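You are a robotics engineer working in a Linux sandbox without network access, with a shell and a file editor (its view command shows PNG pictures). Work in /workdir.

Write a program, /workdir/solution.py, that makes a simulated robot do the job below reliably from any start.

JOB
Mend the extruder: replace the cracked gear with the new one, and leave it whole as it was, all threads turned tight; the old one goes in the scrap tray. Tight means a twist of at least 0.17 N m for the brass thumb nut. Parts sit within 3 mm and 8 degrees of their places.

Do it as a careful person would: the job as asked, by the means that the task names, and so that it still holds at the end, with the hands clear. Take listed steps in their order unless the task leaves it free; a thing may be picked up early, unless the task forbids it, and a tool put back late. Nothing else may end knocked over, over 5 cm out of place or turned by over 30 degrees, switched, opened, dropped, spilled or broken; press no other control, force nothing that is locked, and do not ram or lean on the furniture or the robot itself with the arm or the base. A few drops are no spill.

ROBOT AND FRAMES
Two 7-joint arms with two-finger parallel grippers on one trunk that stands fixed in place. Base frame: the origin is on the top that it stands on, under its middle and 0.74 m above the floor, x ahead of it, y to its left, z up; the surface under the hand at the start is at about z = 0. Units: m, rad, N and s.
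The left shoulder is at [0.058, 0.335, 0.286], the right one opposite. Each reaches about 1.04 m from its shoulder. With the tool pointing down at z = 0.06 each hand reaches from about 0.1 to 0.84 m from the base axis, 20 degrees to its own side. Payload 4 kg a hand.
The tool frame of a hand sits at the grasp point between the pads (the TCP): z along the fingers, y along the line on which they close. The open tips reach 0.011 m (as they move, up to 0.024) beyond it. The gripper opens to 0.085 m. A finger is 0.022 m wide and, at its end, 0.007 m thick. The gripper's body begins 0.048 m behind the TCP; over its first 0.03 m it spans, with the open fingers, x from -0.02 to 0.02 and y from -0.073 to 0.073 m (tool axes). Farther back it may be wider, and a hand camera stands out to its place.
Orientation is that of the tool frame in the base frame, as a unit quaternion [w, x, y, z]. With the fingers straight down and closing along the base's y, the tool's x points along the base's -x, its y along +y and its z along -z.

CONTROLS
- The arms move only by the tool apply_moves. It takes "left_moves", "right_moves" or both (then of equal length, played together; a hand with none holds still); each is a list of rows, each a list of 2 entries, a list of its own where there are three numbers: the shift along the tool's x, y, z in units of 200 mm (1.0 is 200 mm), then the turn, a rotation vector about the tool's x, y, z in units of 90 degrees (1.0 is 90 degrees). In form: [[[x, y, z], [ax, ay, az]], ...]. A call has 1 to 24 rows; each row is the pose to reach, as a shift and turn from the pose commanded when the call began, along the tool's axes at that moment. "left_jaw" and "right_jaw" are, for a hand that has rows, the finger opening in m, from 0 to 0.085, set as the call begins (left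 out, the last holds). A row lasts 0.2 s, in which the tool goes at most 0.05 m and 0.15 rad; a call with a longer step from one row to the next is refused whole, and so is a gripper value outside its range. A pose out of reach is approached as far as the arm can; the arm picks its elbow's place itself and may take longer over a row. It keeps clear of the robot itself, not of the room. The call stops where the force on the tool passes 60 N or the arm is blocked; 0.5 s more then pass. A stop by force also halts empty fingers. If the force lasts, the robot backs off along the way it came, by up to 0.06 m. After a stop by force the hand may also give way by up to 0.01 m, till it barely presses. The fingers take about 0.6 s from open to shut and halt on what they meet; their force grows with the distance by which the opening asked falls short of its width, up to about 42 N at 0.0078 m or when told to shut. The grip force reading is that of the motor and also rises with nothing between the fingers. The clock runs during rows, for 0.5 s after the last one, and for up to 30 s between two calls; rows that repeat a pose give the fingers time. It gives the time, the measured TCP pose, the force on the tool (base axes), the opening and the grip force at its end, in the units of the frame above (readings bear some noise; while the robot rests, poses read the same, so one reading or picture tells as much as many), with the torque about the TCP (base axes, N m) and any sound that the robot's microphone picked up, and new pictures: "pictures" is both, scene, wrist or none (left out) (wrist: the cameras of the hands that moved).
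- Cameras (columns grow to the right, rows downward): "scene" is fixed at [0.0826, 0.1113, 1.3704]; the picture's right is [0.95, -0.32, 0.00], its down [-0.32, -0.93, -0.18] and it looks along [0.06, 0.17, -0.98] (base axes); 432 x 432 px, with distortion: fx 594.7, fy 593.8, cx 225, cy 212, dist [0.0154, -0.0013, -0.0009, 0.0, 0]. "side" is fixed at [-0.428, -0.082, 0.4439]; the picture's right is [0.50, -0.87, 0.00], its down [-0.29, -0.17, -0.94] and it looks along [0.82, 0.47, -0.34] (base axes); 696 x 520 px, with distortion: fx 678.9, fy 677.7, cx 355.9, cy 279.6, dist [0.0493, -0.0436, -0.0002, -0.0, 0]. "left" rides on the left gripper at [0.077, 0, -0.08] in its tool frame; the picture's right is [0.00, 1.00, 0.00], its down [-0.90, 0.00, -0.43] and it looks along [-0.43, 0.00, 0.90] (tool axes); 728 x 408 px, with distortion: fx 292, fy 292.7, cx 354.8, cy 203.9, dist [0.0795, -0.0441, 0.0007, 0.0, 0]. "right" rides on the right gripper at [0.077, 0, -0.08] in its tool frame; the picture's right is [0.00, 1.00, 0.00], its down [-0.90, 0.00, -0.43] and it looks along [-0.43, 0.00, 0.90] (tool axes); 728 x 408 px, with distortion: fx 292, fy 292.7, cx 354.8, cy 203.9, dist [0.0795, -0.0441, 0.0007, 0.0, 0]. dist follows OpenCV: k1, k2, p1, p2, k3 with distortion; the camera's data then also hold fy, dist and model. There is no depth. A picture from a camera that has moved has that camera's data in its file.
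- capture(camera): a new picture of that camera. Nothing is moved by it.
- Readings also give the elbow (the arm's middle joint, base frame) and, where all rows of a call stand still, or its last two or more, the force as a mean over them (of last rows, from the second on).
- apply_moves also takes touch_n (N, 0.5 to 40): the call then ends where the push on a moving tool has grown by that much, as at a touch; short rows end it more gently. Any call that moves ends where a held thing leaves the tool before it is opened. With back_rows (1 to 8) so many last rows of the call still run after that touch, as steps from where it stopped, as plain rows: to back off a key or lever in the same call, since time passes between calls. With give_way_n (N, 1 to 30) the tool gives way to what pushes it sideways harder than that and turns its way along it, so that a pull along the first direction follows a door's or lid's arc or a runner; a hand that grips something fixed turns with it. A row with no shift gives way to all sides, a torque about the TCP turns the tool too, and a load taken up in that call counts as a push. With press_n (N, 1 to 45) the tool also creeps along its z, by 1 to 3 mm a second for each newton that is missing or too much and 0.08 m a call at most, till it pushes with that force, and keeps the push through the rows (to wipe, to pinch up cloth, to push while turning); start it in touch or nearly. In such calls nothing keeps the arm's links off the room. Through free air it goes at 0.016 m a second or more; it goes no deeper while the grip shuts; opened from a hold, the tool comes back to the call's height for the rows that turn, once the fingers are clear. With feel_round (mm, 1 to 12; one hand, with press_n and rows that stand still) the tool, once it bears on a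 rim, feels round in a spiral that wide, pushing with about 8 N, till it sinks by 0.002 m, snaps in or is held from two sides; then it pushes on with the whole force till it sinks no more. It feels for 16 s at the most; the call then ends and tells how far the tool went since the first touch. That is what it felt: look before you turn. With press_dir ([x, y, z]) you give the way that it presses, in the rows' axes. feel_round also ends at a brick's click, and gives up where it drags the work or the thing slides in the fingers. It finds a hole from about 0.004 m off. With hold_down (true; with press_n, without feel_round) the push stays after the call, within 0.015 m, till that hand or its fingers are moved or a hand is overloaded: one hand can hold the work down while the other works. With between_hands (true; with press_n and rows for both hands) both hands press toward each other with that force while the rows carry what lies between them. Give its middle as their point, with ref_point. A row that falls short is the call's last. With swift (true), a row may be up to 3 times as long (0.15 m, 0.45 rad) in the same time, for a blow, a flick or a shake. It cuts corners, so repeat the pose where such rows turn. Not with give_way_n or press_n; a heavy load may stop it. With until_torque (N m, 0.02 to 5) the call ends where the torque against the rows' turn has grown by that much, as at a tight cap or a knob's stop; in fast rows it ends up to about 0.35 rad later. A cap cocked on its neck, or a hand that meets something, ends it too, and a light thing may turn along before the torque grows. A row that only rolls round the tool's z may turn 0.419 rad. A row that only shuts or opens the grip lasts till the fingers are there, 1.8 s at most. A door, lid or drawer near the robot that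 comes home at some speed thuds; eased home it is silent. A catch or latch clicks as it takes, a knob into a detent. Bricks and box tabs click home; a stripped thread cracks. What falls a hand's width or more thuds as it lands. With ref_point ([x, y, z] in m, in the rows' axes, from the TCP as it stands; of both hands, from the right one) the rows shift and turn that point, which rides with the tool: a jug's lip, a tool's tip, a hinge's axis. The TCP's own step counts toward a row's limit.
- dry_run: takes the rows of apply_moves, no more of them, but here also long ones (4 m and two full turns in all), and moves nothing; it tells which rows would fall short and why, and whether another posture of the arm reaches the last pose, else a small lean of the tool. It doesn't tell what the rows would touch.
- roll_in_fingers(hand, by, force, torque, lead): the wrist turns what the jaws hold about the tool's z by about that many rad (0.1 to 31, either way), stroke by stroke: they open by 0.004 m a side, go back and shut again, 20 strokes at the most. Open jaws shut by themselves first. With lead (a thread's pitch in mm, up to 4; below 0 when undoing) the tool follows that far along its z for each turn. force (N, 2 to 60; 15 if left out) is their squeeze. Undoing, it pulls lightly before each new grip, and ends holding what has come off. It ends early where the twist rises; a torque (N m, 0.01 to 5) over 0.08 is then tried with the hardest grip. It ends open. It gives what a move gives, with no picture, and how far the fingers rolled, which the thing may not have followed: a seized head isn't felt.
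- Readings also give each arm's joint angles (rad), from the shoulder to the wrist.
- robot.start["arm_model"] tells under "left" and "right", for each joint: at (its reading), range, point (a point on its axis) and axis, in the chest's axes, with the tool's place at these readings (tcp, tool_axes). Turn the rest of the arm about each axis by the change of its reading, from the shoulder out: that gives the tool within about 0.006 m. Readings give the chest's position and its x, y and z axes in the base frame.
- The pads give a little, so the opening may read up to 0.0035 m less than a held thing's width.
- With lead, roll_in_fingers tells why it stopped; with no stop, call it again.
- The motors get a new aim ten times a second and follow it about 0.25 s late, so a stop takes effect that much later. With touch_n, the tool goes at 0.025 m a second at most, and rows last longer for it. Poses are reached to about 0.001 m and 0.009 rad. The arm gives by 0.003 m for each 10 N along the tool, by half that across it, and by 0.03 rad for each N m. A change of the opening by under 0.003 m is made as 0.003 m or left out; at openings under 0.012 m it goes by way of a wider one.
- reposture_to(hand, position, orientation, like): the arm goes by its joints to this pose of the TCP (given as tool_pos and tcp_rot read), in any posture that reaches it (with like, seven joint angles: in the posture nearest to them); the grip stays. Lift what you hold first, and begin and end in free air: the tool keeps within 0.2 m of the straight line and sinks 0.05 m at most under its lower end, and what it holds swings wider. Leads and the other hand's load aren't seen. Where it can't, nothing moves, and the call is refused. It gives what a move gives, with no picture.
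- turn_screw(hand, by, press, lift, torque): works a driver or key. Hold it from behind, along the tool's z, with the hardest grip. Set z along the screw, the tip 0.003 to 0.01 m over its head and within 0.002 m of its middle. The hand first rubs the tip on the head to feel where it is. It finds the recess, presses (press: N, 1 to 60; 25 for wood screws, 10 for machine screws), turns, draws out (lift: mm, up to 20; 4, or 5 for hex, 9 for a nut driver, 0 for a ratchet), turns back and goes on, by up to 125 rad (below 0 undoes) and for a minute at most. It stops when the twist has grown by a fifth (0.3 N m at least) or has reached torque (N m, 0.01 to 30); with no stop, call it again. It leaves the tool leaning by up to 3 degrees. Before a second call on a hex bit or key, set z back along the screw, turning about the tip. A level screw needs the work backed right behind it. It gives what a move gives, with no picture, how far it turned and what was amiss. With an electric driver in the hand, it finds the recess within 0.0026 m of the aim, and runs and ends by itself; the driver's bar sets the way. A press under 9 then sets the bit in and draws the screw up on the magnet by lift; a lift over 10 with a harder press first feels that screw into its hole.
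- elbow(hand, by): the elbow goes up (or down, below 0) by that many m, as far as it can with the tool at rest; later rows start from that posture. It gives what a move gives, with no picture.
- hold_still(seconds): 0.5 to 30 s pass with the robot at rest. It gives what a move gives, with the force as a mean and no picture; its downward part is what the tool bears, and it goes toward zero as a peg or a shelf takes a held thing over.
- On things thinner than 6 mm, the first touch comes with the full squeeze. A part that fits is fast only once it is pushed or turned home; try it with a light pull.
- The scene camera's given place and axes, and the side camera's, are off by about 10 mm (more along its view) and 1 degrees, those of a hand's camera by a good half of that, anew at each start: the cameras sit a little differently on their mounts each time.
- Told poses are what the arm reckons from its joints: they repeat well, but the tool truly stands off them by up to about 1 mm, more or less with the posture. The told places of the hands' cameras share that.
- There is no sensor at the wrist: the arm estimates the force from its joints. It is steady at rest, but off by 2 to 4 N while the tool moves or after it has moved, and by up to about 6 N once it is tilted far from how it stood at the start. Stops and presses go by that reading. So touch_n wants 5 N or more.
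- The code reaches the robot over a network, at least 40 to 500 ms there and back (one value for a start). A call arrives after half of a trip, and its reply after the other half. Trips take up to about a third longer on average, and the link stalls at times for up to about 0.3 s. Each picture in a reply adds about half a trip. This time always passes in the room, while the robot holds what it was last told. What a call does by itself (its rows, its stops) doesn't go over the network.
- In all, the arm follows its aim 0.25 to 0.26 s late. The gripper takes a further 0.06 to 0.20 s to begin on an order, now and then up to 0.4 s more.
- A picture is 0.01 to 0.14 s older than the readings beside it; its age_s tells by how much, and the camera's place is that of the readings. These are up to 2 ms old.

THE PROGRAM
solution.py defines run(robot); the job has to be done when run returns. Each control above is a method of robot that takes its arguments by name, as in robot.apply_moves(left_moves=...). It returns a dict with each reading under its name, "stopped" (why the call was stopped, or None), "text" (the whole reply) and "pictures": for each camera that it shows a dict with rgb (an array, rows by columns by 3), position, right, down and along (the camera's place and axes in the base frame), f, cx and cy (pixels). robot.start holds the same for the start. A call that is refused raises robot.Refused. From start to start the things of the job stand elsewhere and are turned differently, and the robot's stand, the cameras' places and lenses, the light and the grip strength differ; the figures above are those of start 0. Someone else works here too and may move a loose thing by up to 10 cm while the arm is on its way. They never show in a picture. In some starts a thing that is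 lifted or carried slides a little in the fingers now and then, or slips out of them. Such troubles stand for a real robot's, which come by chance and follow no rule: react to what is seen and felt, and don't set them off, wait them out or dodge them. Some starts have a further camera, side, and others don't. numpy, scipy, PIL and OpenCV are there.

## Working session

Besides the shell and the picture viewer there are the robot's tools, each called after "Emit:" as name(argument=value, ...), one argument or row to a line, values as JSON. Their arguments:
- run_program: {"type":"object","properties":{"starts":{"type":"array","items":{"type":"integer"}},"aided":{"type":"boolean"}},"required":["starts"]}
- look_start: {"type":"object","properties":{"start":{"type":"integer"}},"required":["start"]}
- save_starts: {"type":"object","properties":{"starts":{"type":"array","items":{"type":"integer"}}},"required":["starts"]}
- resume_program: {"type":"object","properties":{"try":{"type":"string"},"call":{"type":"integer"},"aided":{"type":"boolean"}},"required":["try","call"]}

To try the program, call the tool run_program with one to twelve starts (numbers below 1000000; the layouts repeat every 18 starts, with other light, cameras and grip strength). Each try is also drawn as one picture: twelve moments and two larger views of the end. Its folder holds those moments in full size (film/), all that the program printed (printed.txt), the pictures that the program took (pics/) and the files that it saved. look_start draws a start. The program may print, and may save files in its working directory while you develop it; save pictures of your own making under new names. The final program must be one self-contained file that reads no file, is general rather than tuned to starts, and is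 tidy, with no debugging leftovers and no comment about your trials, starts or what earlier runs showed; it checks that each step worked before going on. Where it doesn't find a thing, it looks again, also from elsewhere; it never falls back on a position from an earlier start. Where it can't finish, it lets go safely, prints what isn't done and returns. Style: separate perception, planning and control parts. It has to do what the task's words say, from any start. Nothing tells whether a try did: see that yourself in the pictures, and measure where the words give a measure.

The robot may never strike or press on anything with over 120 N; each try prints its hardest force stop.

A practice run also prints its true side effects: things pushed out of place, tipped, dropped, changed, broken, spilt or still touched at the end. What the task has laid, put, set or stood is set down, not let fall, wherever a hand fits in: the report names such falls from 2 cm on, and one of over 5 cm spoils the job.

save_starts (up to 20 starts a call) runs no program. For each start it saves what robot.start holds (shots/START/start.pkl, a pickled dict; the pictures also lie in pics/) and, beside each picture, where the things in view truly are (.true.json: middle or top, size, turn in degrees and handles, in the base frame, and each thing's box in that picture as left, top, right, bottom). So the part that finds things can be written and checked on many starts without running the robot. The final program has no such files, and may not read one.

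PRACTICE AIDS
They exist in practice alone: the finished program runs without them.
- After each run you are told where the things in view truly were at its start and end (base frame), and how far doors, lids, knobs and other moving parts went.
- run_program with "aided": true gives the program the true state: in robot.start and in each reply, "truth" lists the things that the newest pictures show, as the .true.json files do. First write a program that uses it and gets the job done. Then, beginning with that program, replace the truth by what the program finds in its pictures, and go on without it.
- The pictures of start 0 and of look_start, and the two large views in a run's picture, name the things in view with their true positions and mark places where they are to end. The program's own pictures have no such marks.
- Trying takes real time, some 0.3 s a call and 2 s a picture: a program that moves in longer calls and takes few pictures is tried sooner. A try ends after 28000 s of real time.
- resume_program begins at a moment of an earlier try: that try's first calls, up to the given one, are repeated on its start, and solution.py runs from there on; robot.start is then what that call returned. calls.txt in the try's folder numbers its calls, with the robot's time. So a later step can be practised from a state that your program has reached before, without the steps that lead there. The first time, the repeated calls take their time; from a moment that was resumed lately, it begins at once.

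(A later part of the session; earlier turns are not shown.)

```bash
cd /workdir && cat src/p5_arm.py
```

```text
# =============================================================================
# Control: one arm
# =============================================================================

class Blocked(Trouble):
    """A hand did not get where it was sent."""


class Dropped(Trouble):
    """A part has left the fingers, or has toppled between them."""


ROWS_PER_CALL = 14
SHUT = 0.0
WIDE_OPEN = 0.085


class Link:
    """The robot, with its newest readings."""

    def __init__(self, robot):
        self.robot = robot
        self.readings = robot.start

    def act(self, control, **arguments):
        try:
            self.readings = getattr(self.robot, control)(**arguments)
        except self.robot.Refused as refusal:
            raise Blocked(f"{control} was refused: {refusal}") from refusal
        return self.readings["stopped"]

    def picture(self, camera):
        return self.robot.capture(camera=camera)["pictures"][camera]

    def first_shortfall(self, side, rows):
        """The index of the first row that the arm could not reach, or None."""
        try:
            text = self.robot.dry_run(**{f"{side}_moves": rows})["text"]
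        except self.robot.Refused:
            return 0
        found = re.search(r"fall short: rows? (\d+)", text)
        return int(found.group(1)) - 1 if found else None


def rows_from(frame, stances):
    """Stances as the rows of a call that begins at `frame`."""
    rows, before = [], np.zeros(3)
    for stance in stances:
        local = frame.relate(tool_frame(stance))
        vector = turn_vector(local.axes)
        other_way = vector * (1 - FULL_TURN / max(np.linalg.norm(vector), 1e-9))
        before = min((vector, other_way), key=lambda option: np.linalg.norm(option - before))
        rows.append([(local.origin / 0.2).tolist(), (before / (np.pi / 2)).tolist()])
    return rows


class Arm:
    def __init__(self, link, side):
        self.link, self.side = link, side
        self.camera = Camera()
        self.load = self.in_hand = self.held_width = None
        self.fumbled = False
        foot = link.robot.start["arm_model"][side]["point"][0]
        self.shoulder = np.array(link.readings["chest position"]) + [foot[0], foot[1], 0]
        self.twist_sense = 1 if side == "right" else -1
        twist = self.twist_sense * self.read("joint angles")[6]
        self.aim = stance_of(self.frame, bearing(self.frame.origin - self.shoulder) + twist)
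        self.rest = raised(self.aim, max(ABOVE_ALL - self.aim[2], 0))

    def read(self, name):
        return np.array(self.link.readings[f"{self.side}_{name}"])

    @property
    def frame(self):
        return Frame(self.read("tool_pos"), Rotation.from_quat(np.roll(self.read("tcp_rot"), -1)).as_matrix())

    @property
    def stance(self):
        return stance_of(self.frame, self.aim[3])

    @property
    def opening(self):
        return float(self.read("opening"))

    def balls(self, opening=None):
        balls = hand_balls(opening or self.opening)
        return np.vstack([balls, part_balls(self.load.part, self.in_hand)]) if self.load else balls

    @property
    def wrist(self):
        return self.frame.outward([0, 0, -HAND_LENGTH])

    @property
    def outward(self):
        return heading(bearing(self.wrist - self.shoulder) + np.sign(self.shoulder[1]) * np.pi / 2)

    def limbs(self):
        elbow = self.read("elbow")
        return [(self.shoulder + 0.03 * self.outward, elbow, 0.045), (elbow, self.wrist, 0.05),
                (self.wrist, self.frame.origin, 0.08)]

    def holds(self, width):
        return abs(self.opening - width) < 0.0045

    def hold_at(self, lean):
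        part = self.load.part
        stance = laying_stance(part, self.in_hand, self.opening, np.zeros(3), 0.0, lean)
        return Hold(self.side, stance, yaw_lead(self.in_hand, lean) if part.long else None)

    def look(self):
        view = View(self.link.picture(self.side), self.camera, self.frame, self.opening)
        if self.camera.wood is None:
            self.camera.learn_colours(view)
        return view

    def move(self, stances, jaw=None, strained=False, **options):
        """Plays stances as one call and returns why it was stopped, if it was.

        `strained` says that a force holds the hand off the pose that it was last sent to."""
        start = self.stance
        options[f"{self.side}_moves"] = rows_from(tool_frame(self.aim) if strained else self.frame, stances)
        if jaw is not None:
            options[f"{self.side}_jaw"] = float(jaw)
        stopped = self.link.act("apply_moves", **options)
        self.aim = np.array(stances[-1])
        reached = stance_of(self.frame, (start[3] + self.aim[3]) / 2)
        if stopped or not self.is_at(self.aim, 0.008):
            self.aim = reached
        self.mind_load()
        return stopped

    def mind_load(self):
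        if self.load and not self.holds(self.held_width):
            self.load.frame, name = self.frame.carry(self.in_hand), self.load.part.name
            self.load, self.fumbled = None, True
            raise Dropped(f"the {name} slipped out of the fingers")

    def tuck_elbow(self):
        """Turning the hand swings the elbow aside, where nothing keeps it off the room; this brings it back up."""
        if abs((self.read("elbow") - self.shoulder) @ self.outward) > 0.07:
            self.link.act("elbow", hand=self.side, by=0.3)
            self.mind_load()

    def unwind(self):
        """If the upper arm has come to be twisted by half a turn, takes the plain posture again. Needs free air."""
        joints = self.read("joint angles")
        if abs(joints[2]) > np.pi / 2:
            way = bearing(self.wrist - self.shoulder)
            plain = [self.twist_sense * way, 0.4, 0.0, joints[3], 0.0, joints[5], self.twist_sense * (self.stance[3] - way)]
            self.link.act("reposture_to", hand=self.side, position=self.read("tool_pos").tolist(),
                          orientation=self.read("tcp_rot").tolist(), like=np.array(plain).tolist())

    def is_at(self, stance, within=0.003):
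        miss = self.stance - stance
        return np.linalg.norm(miss[:3]) < within and np.linalg.norm(miss[3:]) < 3 * DEGREE

    def go(self, corners, jaw=None, tucked=False):
        """Moves through free air, with the elbow kept up if `tucked`."""
        stances, here = [], self.stance
        for corner in corners:
            if np.abs(corner - here).max() > 1e-4:
                stances += [*between(here, corner, 0.04, 0.14), corner]
            here = corner
        stances = stances[:-1] or [corners[-1]]
        for part in np.array_split(stances, -(-len(stances) // ROWS_PER_CALL)):
            stopped = self.move(part, jaw)
            if not stopped and not self.is_at(part[-1]) and self.is_at(part[-1], 0.015):
                stopped = self.move(part[-1:])
            if stopped or not self.is_at(part[-1], 0.005):
                raise Blocked(f"the {self.side} hand was held up ({stopped or 'out of reach'})")
            if tucked:
                self.tuck_elbow()

    def first_shortfall(self, stances):
        return self.link.first_shortfall(self.side, rows_from(self.frame, stances))

    def first_miss(self, corners):
        """The first stance on a way that the arm could not reach, or None."""
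        for step in 0.04 * 1.3 ** np.arange(12):
            stances = np.vstack([between(a, b, step, 6 * step) for a, b in zip([self.stance, *corners], corners)])
            if len(stances) <= 24:
                break
        short = self.first_shortfall(stances)
        return None if short is None else stances[short]

    def set_jaw(self, jaw, strained=False):
        self.move([self.aim if strained else self.stance], jaw, strained)

    def descend(self, end):
        """Lowers the hand until it touches, and returns how far over `end` it is then."""
        for _ in range(3):
            height = self.stance[2]
            stopped = self.move(between(self.stance, end, 0.005, 0.1)[:24], touch_n=6)
            if not stopped or height - self.stance[2] < 0.002 or self.stance[2] - end[2] < 0.008:
                break
        gap = self.stance[2] - end[2]
        return gap if stopped or gap > 0.004 else 0.0

    def ease_up(self, height):
        """Lifts what the fingers hold by so much, gently; returns False if it holds fast."""
        top = raised(self.stance, height)
        stopped = self.move(between(self.stance, top, 0.005, 0.1), touch_n=13)
        return not stopped and self.is_at(top, 0.006)

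    def press(self, stances, force, **options):
        """Plays stances while the hand pushes straight down."""
        self.move(stances, press_n=force, press_dir=(self.frame.axes.T @ -UP).tolist(), **options)
        self.aim = self.stance

    def close_on(self, low, width, slack=0.002):
        """Comes down and shuts the fingers. Returns whether they hold something so wide; if not, it backs off."""
        if self.descend(low) < slack:
            self.set_jaw(SHUT)
            if self.holds(width):
                return True
            self.set_jaw(width + FINGER_ROOM)
        self.go([raised(low, HOVER)])
        return False

    def take(self, thing, in_hand):
        self.load, self.in_hand, self.held_width = thing, in_hand, self.opening
        thing.in_the_way = False

    def take_measured(self, thing):
        """Measures how an upright part that has just been gripped lies in the hand."""
        hand = self.frame
        centred = thing.frame.shifted(-hand.inward(thing.frame.origin)[1] * hand.axes[:, 1])
        found = fit(self.look(), thing.part, centred, spans=(4, 3, 2, 2))
        self.take(thing, hand.relate(found.frame if found.score > 0.35 else centred))

    def check_hold(self):
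        """Measures anew how the held part lies in the hand; returns whether it is still well held."""
        found = locate_in_hand(self.look(), self.load.part, self.in_hand)
        change = self.in_hand.relate(found.frame)
        if found.score > 0.35:
            self.in_hand = found.frame
        return found.score > 0.35 and np.linalg.norm(change.origin) < 0.003 and change.tilt < 4 * DEGREE

    def release(self):
        thing, self.load = self.load, None
        thing.frame, thing.in_the_way = self.frame.carry(self.in_hand), True
        self.set_jaw(self.held_width + FINGER_ROOM, strained=True)
```

```bash
cd /workdir && cat src/p6_bench.py
```

```text
# =============================================================================
# Control: handling parts
# =============================================================================

BENCH_MIDDLE = np.array([0.2, 0.15, 0.0])
BENCH_REACH = 0.7
SHOVE = 0.13
"""How far from its last known place a loose thing is looked for."""


class Workbench:
    """Finds, fetches and puts down parts with either arm."""

    def __init__(self, robot):
        self.link = Link(robot)
        self.arms = {side: Arm(self.link, side) for side in ("left", "right")}
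        self.planner = Planner({side: arm.shoulder for side, arm in self.arms.items()})
        self.overhead = Camera()
        self.overviews = []
        self.extruder = self.tray = None

    # ---- looking ----

    def add(self, part, frame):
        self.planner.things.append(Thing(part, frame))
        return self.planner.things[-1]

    def standing(self):
        return [thing for thing in self.planner.things if thing.in_the_way]

    def overview(self):
        view = View(self.link.picture("scene"), self.overhead)
        if self.overhead.wood is None:
            self.overhead.learn_colours(view)
        self.overviews = self.overviews[-3:] + [view]
        return view

    def remap(self):
        self.planner.space = Space()
        for view in self.overviews:
            self.planner.space.absorb(view, self.standing())

    def elsewhere(self, part, thing=None):
        """Places that hold something other than this part."""
        places = [(np.array(start) * [1, 1, 0], radius + 0.02) for start, _, radius in self.planner.body]
        return places + [(other.frame.origin, 0.8 * min(other.part.size[:2]) / 2) for other in self.standing()
                         if other is not thing and other.part is part]

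    def spot_from_above(self, views, part, thing=None):
        found = best_of(search(view, part, BENCH_MIDDLE, BENCH_REACH, avoid=self.elsewhere(part, thing)) for view in views)
        return found.frame if found.score > part.doubt else None

    def spot(self, view, thing, reaches=(0.035, SHOVE)):
        """Looks for a thing on the table about its last known place."""
        for reach in reaches:
            found = locate(view, thing.part, thing.frame.origin * [1, 1, 0], reach, avoid=self.elsewhere(thing.part, thing))
            if found:
                return found
        return None

    def look_at(self, arm, target, height, ahead=0.015):
        leans = LEANS if arm.load is None else [arm.stance[4]]
        stances, costs = self.ready(arm).vantages(arm.side, target, height, arm.balls(), ahead, leans)
        self.travel_to_any(arm, stances[np.argsort(costs + 0.1 * np.abs(stances[:, 3] - arm.stance[3]))])
        return arm.look()

    def nearest_arm(self, point, bonus=1):
        """The arm that can best hover over a point, with a bonus for a calibrated camera."""
        def cost(arm):
            costs = self.planner.vantages(arm.side, point, 0.15, hand_balls(WIDE_OPEN))[1]
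            return (costs[0] if len(costs) else BARRED) - arm.camera.calibrated * bonus
        self.unhindered()
        return min(self.arms.values(), key=cost)

    def sighted_arm(self, point):
        """An arm with a calibrated camera that can hover over a point."""
        arm = self.nearest_arm(point, 2)
        for thing in self.standing():
            if not arm.camera.calibrated and thing.part in (NEW_GEAR, BRIDGE) and thing.frame.origin[2] < 0.01:
                with suppress(Blocked):
                    view = self.look_at(arm, thing.frame.origin, 0.13)
                    found = self.spot(view, thing)
                    if found:
                        self.calibrate_on(arm, thing, view, found)
        return self.nearest_arm(point, 2 * BARRED)

    def circle(self, arm, plan):
        """Yields views from several sides.

        Each entry of the plan is a target, a height over it, and how far round the hand is to be, from 0 to 1."""
        sense = None
        for target, height, share in plan:
            stances, costs = self.ready(arm).vantages(arm.side, target, height, arm.balls())
            if not len(costs):
                continue
            fair = costs < costs[0] + 1
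            low, high = stances[fair, 3].min(), stances[fair, 3].max()
            middle, half = (low + high) / 2, min(high - low, 190 * DEGREE) / 2
            sense = sense or (1 if arm.stance[3] > middle else -1)
            wanted = middle + sense * half * (1 - 2 * share)
            try:
                self.travel_to_any(arm, stances[np.argsort(costs + np.abs(stances[:, 3] - wanted))])
            except Blocked:
                continue
            yield arm.look()

    def without_twins(self, view, thing):
        """A copy of a view that hides what could be taken for a thing: others of its kind, and the leaflet's pictures."""
        view = copy.copy(view)
        view.clear = view.clear.copy()
        for other in self.standing():
            if other is not thing and other.part.solids in (thing.part.solids, LEAFLET.solids):
                view.paint(view.clear, other.hull(), 0)
        return view

    def lookouts(self, thing):
        """Yields views in which to look for a lost thing, each with the middle and the reach of what it shows.

        They are from over its last place, then from above the whole bench, then from round about."""
        last = thing.frame.origin * [1, 1, 0]
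        for view in self.circle(self.nearest_arm(last), [(last, 0.2, 0), (last, 0.2, 1)]):
            yield self.without_twins(view, thing), last, 0.25
        for arm in self.arms.values():
            self.retire(arm)
        yield self.without_twins(self.overview(), thing), BENCH_MIDDLE, BENCH_REACH
        for place in last + ring(0.22, 0, 6)[:, :3]:
            for view in self.circle(self.nearest_arm(place), [(place, 0.2, 0.5)]):
                yield self.without_twins(view, thing), place, 0.25

    def hunt(self, thing):
        """Looks for a thing that stands on the table but not where it was; returns whether it has been found."""
        for view, centre, reach in self.lookouts(thing):
            found = search(view, thing.part, centre, reach, avoid=self.elsewhere(thing.part, thing))
            if found.score > 1.3 * thing.part.doubt:
                thing.frame = found.frame
                return True
        return False

    def leads(self, view, part, centre, reach, avoid):
        """Yields where a view may show a fallen part, each as a score and places along one line of sight."""
        regions = [(1.0, centre, reach, True), (0.7, self.extruder.frame.origin + PLATE_TOP * UP, 0.11, False)]
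        for weight, *region in regions + [(0.7, self.tray.frame.origin, 0.07, False)] * (part is OLD_GEAR):
            found = glimpse(view, part, *region, avoid)
            eye, point = view.eye.origin, found.frame.outward(part.middle)
            places = [eye + (point - eye) * (eye[2] - z) / (eye[2] - point[2]) for z in (0.015, 0.045, 0.075, 0.1)]
            yield weight * found.score, places[:1] + [place for place in places[1:] if self.extruder.distance(place) < 0.05]

    def track_down(self, thing):
        """The pose of a part that has fallen, however it lies."""
        def odds(points):
            return (0.4 + 0.6 * self.planner.vacant(points)) * ramp(np.linalg.norm(points - thing.frame.origin, axis=-1), 1.2, 0.2)

        part, leads, followed, doubtful = thing.part, [], [], [Sighting(thing.frame, 0.0)]
        for count, (lookout, centre, reach) in enumerate(self.lookouts(thing)):
            leads += self.leads(lookout, part, centre, reach, followed)
            score, places = max(leads, key=lambda lead: lead[0] * odds(np.array(lead[1])).max())
            if score < (0.15 if count else 0.5):
                continue
            target = np.mean(places, 0)
            leads = [lead for lead in leads if level_distance(np.mean(lead[1], 0), target) > 0.012]
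            plan = [(target, max(0.13 - target[2], 0.1), share) for share in (0, 0.5, 1)]
            views = list(self.circle(self.sighted_arm(target), plan))
            if len(views) > 1:
                doubtful.append(find_posture([self.without_twins(view, thing) for view in views], part, places, odds))
                if doubtful[-1].score > part.sure:
                    break
            followed.append((target, part.radius))
        if best_of(doubtful).score < 0.4 * part.sure:
            raise Trouble(f"the {part.name} is nowhere to be seen")
        return best_of(doubtful).frame

    def calibrate_on(self, arm, thing, view, sighting):
        """Views a thing from several more sides, to learn where it is and how the hand's camera sits.

        Returns the views if that has worked."""
        calibration = Calibration(arm.camera, thing.part)
        calibration.add(view, sighting)
        thing.frame = calibration.frame
        plan = ((0, 0.13, 0), (0.05, 0.06, 0), (-0.05, 0.06, 0), (0, 0.08, 0.5), (-0.05, 0.06, 1), (0.05, 0.06, 1))
        for view in self.circle(arm, [(thing.frame.outward([x, 0, thing.part.size[2]]), *rest) for x, *rest in plan]):
            calibration.add(view, self.spot(view, thing, (0.035,)))
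            thing.frame = calibration.frame
        if not calibration.finish():
            return []
        thing.frame = calibration.frame
        return calibration.views

    # ---- moving ----

    def ready(self, arm):
        """Gets the other arm out of this one's way, and returns the planner, up to date."""
        for other in self.arms.values():
            if other is not arm:
                self.retire(other)
        self.planner.limbs = {side: each.limbs() for side, each in self.arms.items()}
        return self.planner

    def unhindered(self):
        """The planner, for steps before which the other arm will be out of the way."""
        self.planner.limbs = {side: [] for side in self.arms}
        return self.planner

    def retire(self, arm):
        if np.linalg.norm(arm.stance[:3] - arm.rest[:3]) > 0.01:
            self.planner.limbs = {side: each.limbs() for side, each in self.arms.items()}
            rest = arm.rest.copy()
            rest[3] += np.clip(arm.stance[3] - rest[3], -np.pi, 0)
            self.take_route(arm, rest)

    def take_route(self, arm, end, jaw=None, then=()):
        arm.tuck_elbow()
        roadmap = self.planner.roadmap(arm.side, arm.stance, end, arm.balls(max(jaw or 0, arm.opening)), bool(arm.load))
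        for route in itertools.islice(iter(roadmap.best, None), 9):
            miss = arm.first_miss([*route, *then])
            if miss is None:
                return arm.go(route, jaw, tucked=True)
            if any(passes(between(end, stance, 0.01, 0.1), miss) for stance in then):
                break
            roadmap.shun(miss)
        raise Blocked(f"the {arm.side} hand has no way there")

    def travel(self, arm, end, jaw=None, then=()):
        """Takes a hand to a stance, if it can go on from there through the stances in `then`."""
        self.ready(arm)
        self.take_route(arm, end, jaw, then)

    def travel_to_any(self, arm, ends):
        for end in [*ends[:1], *ends[2:30:9]]:
            try:
                return self.travel(arm, end)
            except Blocked:
                continue
        raise Blocked(f"the {arm.side} hand has no way there")

    # ---- taking and putting ----

    def grips(self, part, places, **choices):
        grips = self.unhindered().grips(part, places, **choices)
        return sorted(grips, key=lambda grip: grip.cost + (not self.arms[grip.side].camera.calibrated))

    def hover(self, thing, grips):
        """Brings a hand over a thing with the first of the grips that it can reach."""
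        for grip in grips[:4]:
            arm = self.arms[grip.side]
            low = grip_stance(thing.part, thing.frame.origin, grip.yaws[0], grip.lean)
            try:
                self.travel(arm, raised(low, HOVER), thing.part.width + FINGER_ROOM, then=[low])
            except Blocked:
                continue
            return arm, grip
        raise Blocked(f"no hand reaches the {thing.part.name}")

    def grasp(self, arm, thing, grip):
        """Comes down on an upright thing and shuts the fingers; returns whether they hold it."""
        part, yaw = thing.part, grip.yaws[0]
        if part.long:
            yaw += wrap(thing.frame.yaw - yaw, np.pi)
        low = grip_stance(part, thing.frame.origin, yaw, grip.lean)
        arm.go([raised(low, part.size[2] - part.tip_height + 0.015)])
        if not arm.close_on(low, part.width):
            return False
        arm.take_measured(thing)
        return True

    def fetch(self, thing, choose):
        """Lifts a loose thing off the table with the best of the grips that `choose` gives for where it lies."""
        misses = 0
        for _ in range(12):
            grips = choose()
            if not grips:
                return None, None
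            arm, grip = self.hover(thing, grips)
            view = arm.look()
            found = self.spot(view, thing)
            if found:
                before, thing.frame = thing.frame, Frame.upright(found.frame.origin * [1, 1, 0], found.frame.yaw)
                turned = thing.part.long and abs(wrap(thing.frame.yaw - before.yaw)) > 8 * DEGREE
                if not arm.camera.calibrated:
                    self.calibrate_on(arm, thing, view, found)
                    continue
                if turned or level_distance(before.origin, thing.frame.origin) > 0.012:
                    continue
                if self.grasp(arm, thing, grip):
                    arm.go([raised(arm.stance, LIFT)])
                    return arm, grip
            misses += 1
            if misses > 1 or not (found or self.hunt(thing)):
                self.recover(thing)
        raise Trouble(f"the {thing.part.name} could not be picked up")

    def set_down(self, arm, place, yaw, lean):
        """Lowers the held part onto a place and lets go; returns False if it finds no footing there."""
        thing = arm.load
        low = laying_stance(thing.part, arm.in_hand, arm.opening, place, yaw, lean)
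        back = np.r_[-0.025 * thing.part.long * tool_frame(low).axes[:, 2], 0, 0]
        self.travel(arm, raised(low, LIFT), then=[low, low + back, raised(low + back, HOVER - back[2])])
        if not 0 < arm.descend(raised(low, -0.008)) < 0.024:
            arm.go([raised(low, LIFT)])
            return False
        arm.release()
        thing.frame = thing.frame.shifted((place[2] - thing.part.lowest(thing.frame)) * UP)
        if back.any():
            arm.move(between(arm.stance, arm.stance + back, 0.005, 1))
        arm.go([raised(arm.stance, low[2] + HOVER - arm.stance[2])])
        return True

    def lay_aside(self, arm, holds, near=None, shun=()):
        """Puts the held part on a bare place that suits this hold and the next; returns whether there was one."""
        thing, tried = arm.load, list(shun)
        near = self.extruder.frame.origin if near is None else near
        while arm.load and len(tried) < len(shun) + 5:
            found = self.unhindered().parking(thing, holds, near, arm.stance[3], tried)
            if found is None:
                break
            frame, yaw = found
            tried.append(frame.origin)
            try:
                self.set_down(arm, frame.origin, yaw, holds[0].stance[4])
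            except Blocked:
                if not arm.load:
                    raise
        return arm.load is None

    def park(self, arm, next_holds=(), near=None, shun=()):
        """Stands the held part on the table, if it can be at a place that suits the holds that come next."""
        hold = arm.hold_at(np.clip(level_lean(arm.in_hand), -35 * DEGREE, 35 * DEGREE))
        if not (self.lay_aside(arm, [hold, *next_holds], near, shun) or self.lay_aside(arm, [hold], near)
                or self.lay_aside(arm, [arm.hold_at(0.0)], near)):
            raise Trouble(f"there is no place to put the {arm.load.part.name} down")

    def fetch_for(self, thing, place, spare_lean, **choices):
        """Lifts a loose thing with a grip that serves at `place` too.

        If none does, or only one that leans over `spare_lean` more than needed there, it moves the thing nearer first."""
        ideals = self.grips(thing.part, [place], **choices)
        if not ideals:
            raise Trouble(f"no hand reaches the place for the {thing.part.name}")
        ideal = ideals[0]

        def suited():
            return [grip for grip in self.grips(thing.part, [(thing.frame, [thing]), place], **choices)
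                    if abs(grip.lean) <= abs(ideal.lean) + spare_lean and grip.cost < ideal.cost + 6]

        for _ in range(3):
            arm, grip = self.fetch(thing, suited)
            if arm:
                return arm, grip
            arm, _ = self.fetch(thing, lambda: self.grips(thing.part, [(thing.frame, [thing])]))
            if not arm:
                break
            lead = ideal.yaws[0] - place[0].yaw if thing.part.long else None
            self.park(arm, [Hold.plain(ideal.side, thing.part, ideal.lean, lead)], place[0].origin)
        raise Trouble(f"no hand can bring the {thing.part.name} to its place")

    # ---- the scrap tray ----

    def tray_floor(self):
        return self.tray.frame.shifted(TRAY_FLOOR * UP), [self.tray]

    def scrapped(self, thing):
        middle = self.tray.frame.inward(thing.frame.outward(thing.part.middle))
        inside = (np.abs(middle) < [0.042, 0.042, 0.024]).all()
        return thing.part is OLD_GEAR and thing.in_the_way and bool(inside)

    def see_tray(self, arm):
        """Measures the tray's place anew; returns the view."""
        for _ in range(4):
            view = self.look_at(arm, self.tray.frame.origin, 0.12 if arm.load else 0.16, ahead=0.045)
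            if arm.load:
                view.paint(view.clear, Thing(arm.load.part, arm.frame.carry(arm.in_hand)).box(0.003), 0)
            found = search(view, TRAY, self.tray.frame.origin, SHOVE, avoid=self.elsewhere(TRAY, self.tray))
            if found.score < 0.4:
                self.hunt(self.tray)
                continue
            before, self.tray.frame = self.tray.frame, fit(view, TRAY, found.frame, spans=(8, 5, 3, 2)).frame
            if level_distance(before.origin, found.frame.origin) < 0.03:
                return view
        raise Trouble("the scrap tray could not be measured")

    def discard(self, arm):
        """Lays the held gear in the tray, or else on the way there; returns whether it is then seen in the tray."""
        gear, hold = arm.load, arm.hold_at(arm.stance[4])
        if self.unhindered().delivery(hold, arm.opening, self.tray)[1] < BARRED / 4:
            with suppress(Blocked):
                self.see_tray(arm)
                yaw, _ = self.planner.delivery(hold, arm.opening, self.tray, arm.stance[3])
                self.set_down(arm, self.tray_floor()[0].origin, yaw, hold.stance[4])
        if arm.load:
            grips = self.grips(gear.part, [self.tray_floor()])
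            onward = [Hold.plain(grip.side, gear.part, grip.lean) for grip in grips[:1]]
            midway = (self.extruder.frame.origin + self.tray.frame.origin) / 2
            if not self.lay_aside(arm, [hold, *onward], midway):
                self.park(arm, near=midway)
            return False
        found = search(self.see_tray(arm), GEAR, self.tray_floor()[0].origin, 0.04, on_table=False)
        if found.score > GEAR.doubt:
            gear.frame = found.frame
        return found.score > GEAR.doubt and self.scrapped(gear)

    # ---- after a fall ----

    def recover(self, thing, seat=None):
        """Finds a fallen part and stands it on the table, unless it has landed on `seat`; returns whether it has.

        The cracked gear is not stood up, but put in the tray as it lies."""
        part, failed = thing.part, []
        scrap = part is OLD_GEAR
        for _ in range(14):
            try:
                self.empty_hands(thing)
                frame = thing.frame = self.track_down(thing)
                thing.in_the_way = True
                if self.scrapped(thing):
                    return False
                upright, on_table = frame.tilt < 14 * DEGREE, part.lowest(frame) < 0.008
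                if upright and seat and level_distance(frame.origin, seat.origin) < 0.004 \
                        and -0.009 < frame.origin[2] - seat.origin[2] < 0.005:
                    thing.frame = seat if part.long else Frame.upright(seat.origin, frame.yaw)
                    return True
                if upright and on_table and self.stands_free(thing):
                    thing.frame = Frame.upright(frame.origin * [1, 1, 0], frame.yaw)
                    return False
                pinches = self.unhindered().pinches(thing, failed, self.tray if scrap else None)
                if on_table and (not pinches or pinches[0].tight or len(failed) % 3 == 2) and self.drag(thing, failed):
                    continue
                arm = self.pinch(thing, pinches, failed)
                if arm:
                    failed = []
                    if not scrap:
                        self.turn_up(arm)
                    elif self.discard(arm):
                        return False
            except (Dropped, Blocked):
                continue
        raise Trouble(f"the {part.name} could not be stood up again")

    def stands_free(self, thing):
        gaps = [other.distance(thing.footprint()).min() for other in self.standing() if other is not thing]
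        grips = self.unhindered().grips(thing.part, [(thing.frame, [thing])])
        return min(gaps) > 0.02 and bool(grips) and grips[0].cost < 3

    def empty_hands(self, thing):
        """Puts a part down that is still between the fingers after it has slipped."""
        for arm in self.arms.values():
            if arm.fumbled:
                arm.fumbled = False
                arm.set_jaw(SHUT)
                if arm.opening > 0.005:
                    arm.take(thing, arm.in_hand)
                if not arm.ease_up(0.02) and arm.load:
                    arm.release()
                    arm.go([raised(arm.stance, 0.03)])
            if arm.load:
                self.park(arm)

    def approach(self, pinches, failed):
        """Brings a hand over the first of the pinches that it can reach, and returns that; those tried join `failed`."""
        for pinch in [*pinches[:1], *pinches[1:20:3]]:
            failed.append(pinch.stance)
            try:
                jaw = pinch.width and pinch.width + FINGER_ROOM
                self.travel(self.arms[pinch.side], raised(pinch.stance, HOVER), jaw, then=[pinch.stance])
            except Blocked:
                continue
            return pinch
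        return None

    def pinch(self, thing, pinches, failed):
        """Lifts a part that lies anyhow; returns the arm that holds it, or None."""
        pinch = self.approach(pinches, failed)
        arm = pinch and self.arms[pinch.side]
        if arm and arm.close_on(pinch.stance, pinch.width, slack=0.004):
            arm.take(thing, arm.frame.relate(thing.frame))
            if arm.ease_up(HOVER):
                return arm
            arm.release()
            arm.go([raised(pinch.stance, HOVER)])
        return None

    def drag(self, thing, failed):
        """Draws a part on the table into the open under the shut fingertips; returns whether it got at it."""
        pinches, shift = self.unhindered().drags(thing, failed)
        pinch = self.approach(pinches, failed)
        if pinch:
            arm = self.arms[pinch.side]
            if 0 < arm.descend(raised(pinch.stance, -0.03)) < 0.034:
                arm.press([arm.stance] * 2 + [*between(arm.stance, arm.stance + np.r_[shift, 0, 0], 0.005, 1)], 5)
            arm.go([raised(arm.stance, HOVER)])
        return bool(pinch)

    def turn_up(self, arm):
        """Lets go of a part at a lean from which it falls upright, or from its head onto its side.

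        If no lean does that, it is laid where a hand can take it at a steeper one."""
        part, level, now = arm.load.part, level_lean(arm.in_hand), arm.stance[4]
        goal, slack = (part.rests[1], 16 * DEGREE) if arm.frame.carry(arm.in_hand).tilt > ON_ITS_HEAD else (0, part.topple)
        wanted = level - np.sign(level) * goal
        for most in np.array([45, 35, 55, 60, 25, 10]) * DEGREE:
            lean = np.clip(wanted, -most, min(most, STEEP_LEANS[-1]))
            if abs(lean - wanted) < slack and self.lay_aside(arm, [arm.hold_at(lean)]):
                return
        hold = replace(arm.hold_at(now), lead=yaw_lead(arm.in_hand, now))
        topward = hold.lead + np.pi * (level > now)
        for (lean, about), side in itertools.product(((45, 0), (-55, np.pi), (35, 0), (-45, np.pi)), self.arms):
            if self.lay_aside(arm, [hold, Hold.plain(side, part, lean * DEGREE, topward + about)]):
                return
        if not self.lay_aside(arm, [arm.hold_at(np.clip(level, -TIPPED, TIPPED))]):
            self.park(arm)
```

```bash
cd /workdir && cat src/p7_job.py
```

```text
# =============================================================================
# Control: turning a nut
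# =============================================================================

MOST_TWIST = 0.55
"""The twist, in N m, at which tightening ends even if the pads do not slide."""
LIGHT_GRIP = NUT.width - 0.002
PULL = 0.003


class Winder:
    """Turns a nut on its stud, stroke by stroke. `base` follows the middle of the nut's underside."""

    def __init__(self, arm, stroke, base):
        self.arm, self.stroke, self.base = arm, stroke, base
        self.thread = 0.0

    @property
    def width(self):
        return self.stroke.high - self.stroke.low

    @property
    def middle(self):
        return (self.stroke.low + self.stroke.high) / 2

    def stance(self, yaw, rise=0.0):
        return grip_stance(NUT, self.base + rise * UP, yaw, self.stroke.lean)

    def arc(self, start, end, rise=0.0, step=None):
        """The stances that take the fingers round the nut from one yaw to another."""
        count = int(abs(end - start) / (step or (0.14 if abs(self.stroke.lean) > DEGREE else 0.4))) + 1
        return [self.stance(start + share * (end - start), share * rise) for share in np.arange(1, count + 1) / count]

    def try_out(self):
        """Narrows the stroke to what the arm can do, with a margin; returns whether enough is left."""
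        margin, middle = 5 * DEGREE, self.middle
        ends = [self.stroke.low - margin, self.stroke.high + margin]
        for k, lift in itertools.product((0, 1), (0, 0.018)):
            stances = raised(np.array([self.stance(middle), *self.arc(middle, ends[k], step=5 * DEGREE)]), lift)
            short = self.arm.first_shortfall(stances)
            ends[k] = stances[-1 if short is None else max(short - 1, 0), 3]
        self.stroke.low, self.stroke.high = ends[0] + margin, ends[1] - margin
        return self.width > 1.5 * FLUTE

    def come_down(self):
        for _ in range(3):
            if self.arm.descend(self.stance(self.middle)) < 0.002:
                return
            self.arm.go([self.stance(self.middle, 0.02)])
        raise Trouble("the fingers do not get round the nut")

    def play(self, stances, jaw, **options):
        """Plays a stroke. If the arm does not get to its end, later ones are shorter."""
        stopped = self.arm.move(stances, jaw, **options) or ""
        reached = self.arm.stance[3]
        if not stopped and stances[-1][3] > reached + 3 * DEGREE:
            self.stroke.high = reached - 2 * DEGREE
        if not stopped and stances[-1][3] < reached - 3 * DEGREE:
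            self.stroke.low = reached + 2 * DEGREE
        if "passed its limit" in stopped or self.width < FLUTE:
            raise Blocked("the fingers could not go round the nut")
        return stopped

    def swing(self, yaw):
        """Lets go of the nut and turns the open fingers round it."""
        here = self.arm.aim[3]
        self.play([self.stance(here)] * 3 + self.arc(here, yaw), NUT.width + FINGER_ROOM, strained=True)
        end = self.stance(np.clip(yaw, self.stroke.low, self.stroke.high))
        if not self.arm.is_at(end, 0.002):
            self.arm.go([end])

    def wind(self, sense, jaw, pull=False):
        """One stroke: off if `sense` is 1, on if it is -1. Returns whether the nut then follows a light pull."""
        self.swing(self.stroke.low if sense > 0 else self.stroke.high)
        start, end = (self.stroke.low, self.stroke.high)[::sense]
        rise = np.clip(self.base[2] + PITCH * (end - start) / FULL_TURN, NUT_TIGHT, NUT_LOOSE + 0.001) - self.base[2]
        stances = [self.stance(start)] * 3 + self.arc(start, end, rise) + [self.stance(end, rise + PULL)] * 2 * pull
        self.play(stances, jaw)
        if not self.arm.holds(NUT.width):
            self.arm.fumbled = True
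            raise Dropped("the nut is not between the fingers")
        self.base = self.base + rise * UP
        return pull and stances[-1][2] - self.arm.stance[2] < PULL / 2

    def unscrew(self, nut):
        """Turns the nut till it comes off, and lifts it clear. The first time, that tells its thread's length."""
        arm, turned = self.arm, 0.0
        self.come_down()
        while turned < 12 * FULL_TURN:
            turned += self.width
            if not self.wind(1, SHUT, pull=bool(turned + self.thread > 3 * FULL_TURN)):
                continue
            nut.frame = Frame.upright(self.base + PULL * UP)
            arm.take_measured(nut)
            known, self.thread = self.thread, self.thread or turned
            if arm.ease_up(0.009):
                arm.move(raised(np.array(self.arc(self.stroke.high, self.middle)), 0.012))
                arm.go([raised(arm.stance, 0.02)])
                return arm
            self.thread = known
            arm.release()
        raise Trouble("the nut does not come off")

    def catch(self):
        """Turns the loose nut till its thread holds against a pull; returns how far that surely has gone."""
        turned = 0.0
        for _ in range(int(6 * FULL_TURN / self.width)):
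            turned += self.width
            if self.wind(-1, LIGHT_GRIP, pull=bool(turned > FULL_TURN)):
                self.base, turned = np.r_[self.base[:2], NUT_LOOSE], FULL_TURN / 2
            elif turned > FULL_TURN:
                return turned
        raise Trouble("the nut does not catch on its thread")

    def screw_on(self):
        self.come_down()
        turned, stalls = self.catch(), 0
        while stalls < 2:
            if turned > self.thread + 4 * FULL_TURN:
                raise Trouble("the nut does not get tight")
            if not stalls:
                turned += self.width
                self.wind(-1, LIGHT_GRIP)
            if turned >= self.thread:
                stalls = stalls + 1 if self.tighten() else 0
        self.swing(self.middle)
        self.arm.go([raised(self.arm.stance, 0.03)])

    def tighten(self):
        """Turns the nut on by a flute and a half with the hardest grip, and returns whether it has stalled.

        These pads slide round the nut only at about 0.4 N m, so one that is seen to stand still is tight."""
        arm, start = self.arm, self.middle + 0.75 * FLUTE
        self.swing(start)
        before = arm.look()
        arm.set_jaw(SHUT)
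        stances = self.arc(start, start - 1.5 * FLUTE, step=5 * DEGREE)
        stopped = self.play(stances, None, strained=True, until_torque=MOST_TWIST)
        gripped = arm.holds(NUT.width)
        arm.set_jaw(NUT.width + FINGER_ROOM, strained=True)
        self.swing(start)
        return gripped and (stillness(before, arm.look(), self.base) > 0.5 or "torque" in stopped)


# =============================================================================
# Control: the repair
# =============================================================================

SCRAPPING = "putting the cracked gear in the tray"
"""The one step on which the later ones do not depend."""


class Repair(Workbench):
    def __init__(self, robot):
        super().__init__(robot)
        self.worker = self.new_gear = self.old_gear = self.bridge = None
        self.nuts, self.winders = [], {}

    def steps(self):
        return [("finding the parts", self.survey),
                ("taking the first nut off", lambda: self.take_nut_off(0)),
                ("taking the second nut off", lambda: self.take_nut_off(1)),
                ("taking the bridge off", self.take_bridge_off),
                ("taking the cracked gear off", self.take_old_gear_off),
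                (SCRAPPING, self.scrap_old_gear),
                ("fitting the new gear", self.fit_new_gear),
                ("fitting the bridge", self.fit_bridge),
                ("tightening the second nut", lambda: self.put_nut_on(1)),
                ("tightening the first nut", lambda: self.put_nut_on(0))]

    def seat(self, x, z):
        return self.extruder.frame.nudged([x, 0, z, 0, 0, 0])

    def assembly(self):
        """The extruder and the parts that are on it."""
        return [thing for thing in self.standing() if thing is self.extruder or thing.frame.origin[2] > 0.03]

    # ---- finding the parts ----

    def survey(self):
        for arm in self.arms.values():
            arm.go([arm.rest])
        self.extruder = self.discover(EXTRUDER)
        for arm in self.arms.values():
            away = arm.shoulder - self.extruder.frame.origin
            if np.hypot(*away[:2]) < 0.35:
                arm.rest[:2] = (arm.shoulder + 0.48 * heading(np.clip(bearing(away), -np.pi / 2, np.pi / 2)))[:2]
        self.remap()
        arm = self.worker = self.nearest_arm(self.extruder.frame.origin)
        for _ in range(3):
            self.ready(arm)
            self.overview()
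            view = self.look_at(arm, self.extruder.frame.origin, ABOVE_ALL)
            found = self.spot(view, self.extruder, (0.1,))
            if found is None:
                self.hunt(self.extruder)
                continue
            self.extruder.frame = Frame.upright(found.frame.origin * [1, 1, 0], found.frame.yaw)
            self.overview()
            self.map_surroundings()
            views = self.calibrate_on(arm, self.extruder, view, found)
            if views:
                break
        else:
            raise Trouble("the extruder could not be measured")
        self.map_surroundings(views)
        self.new_gear = self.discover(NEW_GEAR)
        self.tray = self.discover(TRAY)
        self.remap()
        for view in views:
            self.planner.space.absorb(view, self.standing())
        self.nuts = [self.add(NUT, self.seat(x, NUT_TIGHT)) for x in STUD_X]
        self.bridge = self.add(BRIDGE, self.seat(0, PLATE_TOP))
        self.old_gear = self.add(OLD_GEAR, self.seat(SHAFT_X, GEAR_SEAT))

    def discover(self, part):
        frame = self.spot_from_above(self.overviews[::-1] or [self.overview()], part)
        if frame is None:
            sought = Thing(part, Frame.upright(BENCH_MIDDLE))
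            if not self.hunt(sought):
                raise Trouble(f"the {part.name} is nowhere to be seen")
            frame = sought.frame
        return self.add(part, frame)

    def map_surroundings(self, views=()):
        """Shifts the scene camera so that it shows the extruder where the hand's camera has found it, and maps the bench."""
        origin = self.extruder.frame.origin
        best = best_of(search(view, EXTRUDER, origin, 0.06) for view in self.overviews)
        if best.score > EXTRUDER.doubt:
            self.overhead.mount[:3] += self.overviews[0].told.axes.T @ (origin - best.frame.origin)
        self.planner.things = [self.extruder]
        frame = self.spot_from_above(self.overviews, LEAFLET)
        if frame:
            closer = [locate(view, LEAFLET, frame.origin, 0.03) for view in views]
            self.add(LEAFLET, best_of([Sighting(frame, 0.0), *filter(None, closer)]).frame)
        self.remap()

    # ---- taking apart ----

    def take_off(self, thing, seat, lift, stow):
        """Lifts a part from its seat and stows it, again if it slips back. It ends standing on the table or in the tray."""
        for _ in range(6):
            with suppress(Dropped, Blocked):
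                arm = lift()
                if stow(arm) or self.spot(arm.look(), thing, (0.02,)):
                    return
            if not self.recover(thing, seat):
                return
        raise Trouble(f"the {thing.part.name} keeps slipping back")

    def lift_off(self, thing, grips):
        """Takes a part off its pins and returns the arm that holds it."""
        seat = thing.frame.origin
        for _ in range(4):
            arm, grip = self.hover(thing, grips)
            if not thing.part.long:
                found = search(arm.look(), thing.part, seat, 0.003, on_table=False)
                thing.frame = Frame.upright(seat, found.frame.yaw)
            if not self.grasp(arm, thing, grip):
                continue
            top = raised(arm.stance, STUD_TOP + 0.015 - seat[2])
            if arm.ease_up(top[2] - arm.stance[2]):
                return arm
            arm.release()
            thing.frame = Frame.upright(seat, thing.frame.yaw)
            arm.go([top])
        raise Trouble(f"the {thing.part.name} does not come off")

    def reach_nut(self, index, z):
        """Brings the hand over a nut on its stud, and returns the winder for it."""
        arm, base = self.worker, self.seat(STUD_X[index], z).origin
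        known = [self.winders[index]] if index in self.winders else []
        strokes = [] if known else self.unhindered().strokes(arm.side, base, self.assembly())[:6]
        for winder in known + [Winder(arm, stroke, base) for stroke in strokes]:
            winder.base = base
            low = winder.stance(winder.middle)
            try:
                self.travel(arm, raised(low, 0.03), NUT.width + FINGER_ROOM, then=[low])
            except Blocked:
                continue
            if known or winder.try_out():
                self.winders[index] = winder
                return winder
        raise Trouble("no hand has room to turn the nut")

    def bridge_grips(self):
        return self.grips(BRIDGE, [(self.bridge.frame, self.assembly())], sides=[self.worker.side])

    def bridge_berth(self):
        """Points along the best place to put the bridge down, which the nuts are to leave free."""
        for grip in self.bridge_grips()[:1]:
            hold = Hold.plain(grip.side, BRIDGE, grip.lean, grip.yaws[0] - self.bridge.frame.yaw)
            found = self.planner.parking(self.bridge, [hold], self.extruder.frame.origin, grip.yaws[0])
            if found:
                return list(found[0].outward([(x, 0, 0) for x in (-0.05, 0, 0.05)]))
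        return []

    def take_nut_off(self, index):
        nut, berth = self.nuts[index], self.bridge_berth()
        self.take_off(nut, self.seat(STUD_X[index], NUT_LOOSE),
                      lambda: self.reach_nut(index, nut.frame.origin[2]).unscrew(nut), lambda arm: self.park(arm, shun=berth))

    def take_bridge_off(self):
        self.take_off(self.bridge, self.bridge.frame, lambda: self.lift_off(self.bridge, self.bridge_grips()), self.park)

    def take_old_gear_off(self):
        gear, sides = self.old_gear, [self.worker.side]
        seat = (gear.frame, self.assembly())
        plain = self.grips(gear.part, [seat], sides=sides)
        direct = [grip for grip in self.grips(gear.part, [seat, self.tray_floor()], sides=sides)
                  if grip.cost < plain[0].cost + 4]
        self.take_off(gear, gear.frame, lambda: self.lift_off(gear, direct + plain), self.discard)

    def scrap_old_gear(self):
        gear = self.old_gear
        for _ in range(6):
            if self.scrapped(gear):
                return
            with suppress(Dropped, Blocked):
                arm, _ = self.fetch(gear, self.scrap_grips)
                if self.scrapped(gear) or (arm and self.discard(arm)):
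                    return
            self.recover(gear)
        raise Trouble("the cracked gear is not in the tray")

    def scrap_grips(self):
        """The grips on the cracked gear while it stands on the table; those that reach the tray come first."""
        gear, here = self.old_gear, (self.old_gear.frame, [self.old_gear])
        if self.scrapped(gear):
            return []
        return self.grips(gear.part, [here, self.tray_floor()])[:3] + self.grips(gear.part, [here])

    # ---- putting together ----

    def put_on(self, thing, seat, mouth, sink, yaw=None, leans=LEANS):
        """Brings a loose part onto its pins, whose tops are at `mouth`; `sink` works it down if it stops short."""
        depth = mouth - seat.origin[2]
        clear = max(depth + 0.012, EXTRUDER.size[2] + 0.015 - seat.origin[2])
        for attempt in range(8):
            try:
                arm, grip = self.fetch_for(thing, (seat, self.assembly()), DEGREE, sides=[self.worker.side], leans=leans)

                def seated():
                    aim = grip.yaws[1] if yaw is None else yaw
                    if thing.part.long:
                        aim += wrap(seat.yaw + yaw_lead(arm.in_hand, grip.lean) - aim)
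                    return placing_stance(arm.in_hand, seat.origin, aim)

                self.travel(arm, raised(seated(), clear), then=[seated()])
                if not arm.check_hold() and attempt % 3 < 2:
                    self.park(arm)
                    continue
                low = seated()
                arm.go([raised(low, depth + 0.006)])
                arm.descend(raised(low, -0.004))
                if not sink(arm, lambda: arm.stance[2] - low[2]) and arm.ease_up(low[2] + clear - arm.stance[2]):
                    self.park(arm)
                    continue
                arm.release()
                arm.go([raised(low, 0.03)])
                thing.frame = Frame.upright(seat.origin, thing.frame.yaw)
                if sits_at(arm.look(), thing.part, thing.frame):
                    return
            except (Dropped, Blocked):
                pass
            if self.recover(thing, seat):
                return
        raise Trouble(f"the {thing.part.name} does not go on")

    @staticmethod
    def feel_down(arm, gap, enough=0.0018):
        for radius in (3, 5):
            if gap() > enough:
                arm.press([arm.stance] * 2, 8, feel_round=radius)
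        return gap() <= enough

    def mesh(self, arm, gap):
        """Feels the gear onto its shaft, then turns it by a tooth or so, till it drops in beside the pinion."""
        if not self.feel_down(arm, gap, 0.012):
            return False
        sense = 1 if arm.stance[3] < self.planner.facing(arm.side, arm.stance) else -1
        for _ in range(7):
            if gap() < 0.0018:
                return True
            base = arm.frame.carry(arm.in_hand).origin
            turns = (1, 2, 3, 3, 3) if gap() > 0.007 else (0, 0, 0, 0, 0)
            arm.press([placing_stance(arm.in_hand, base, arm.stance[3] + sense * k * DEGREE) for k in turns], 5)
        return gap() < 0.0018

    def fit_new_gear(self):
        self.put_on(self.new_gear, self.seat(SHAFT_X, GEAR_SEAT), SHAFT_TOP, self.mesh)

    def fit_bridge(self):
        self.put_on(self.bridge, self.seat(0, PLATE_TOP), STUD_TOP, self.feel_down)

    def put_nut_on(self, index):
        nut, winder, seat = self.nuts[index], self.winders[index], self.seat(STUD_X[index], NUT_LOOSE)
        on_stud = False
        for _ in range(3):
            if not on_stud:
                self.put_on(nut, seat, STUD_TOP, self.feel_down, winder.middle, [winder.stroke.lean])
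            try:
                self.reach_nut(index, NUT_LOOSE).screw_on()
            except Dropped:
                on_stud = self.recover(nut, seat)
                continue
            nut.frame = self.seat(STUD_X[index], NUT_TIGHT)
            return
        raise Trouble("the nut does not stay on its stud")

    # ---- ending ----

    def stand_down(self):
        """Sets down whatever is held, and takes the hands away."""
        for arm in self.arms.values():
            try:
                if arm.load:
                    self.park(arm)
                elif arm.stance[2] < 0.125:
                    arm.set_jaw(max(arm.opening, NUT.width + FINGER_ROOM))
                    arm.go([raised(arm.stance, 0.03)])
                self.retire(arm)
            except Trouble as trouble:
                print(f"The {arm.side} hand stays where it is: {trouble}.")


def run(robot):
    repair = Repair(robot)
    steps = dict(repair.steps())
    for name in list(steps):
        try:
            steps[name]()
        except Exception as trouble:
            print(f"Stopped while {name}: {trouble}.")
            if name != SCRAPPING:
                break
            repair.stand_down()
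        else:
            print(f"Done: {name}.")
            del steps[name]
    repair.stand_down()
    if steps:
        print("Not done: " + ", ".join(steps) + ".")
```

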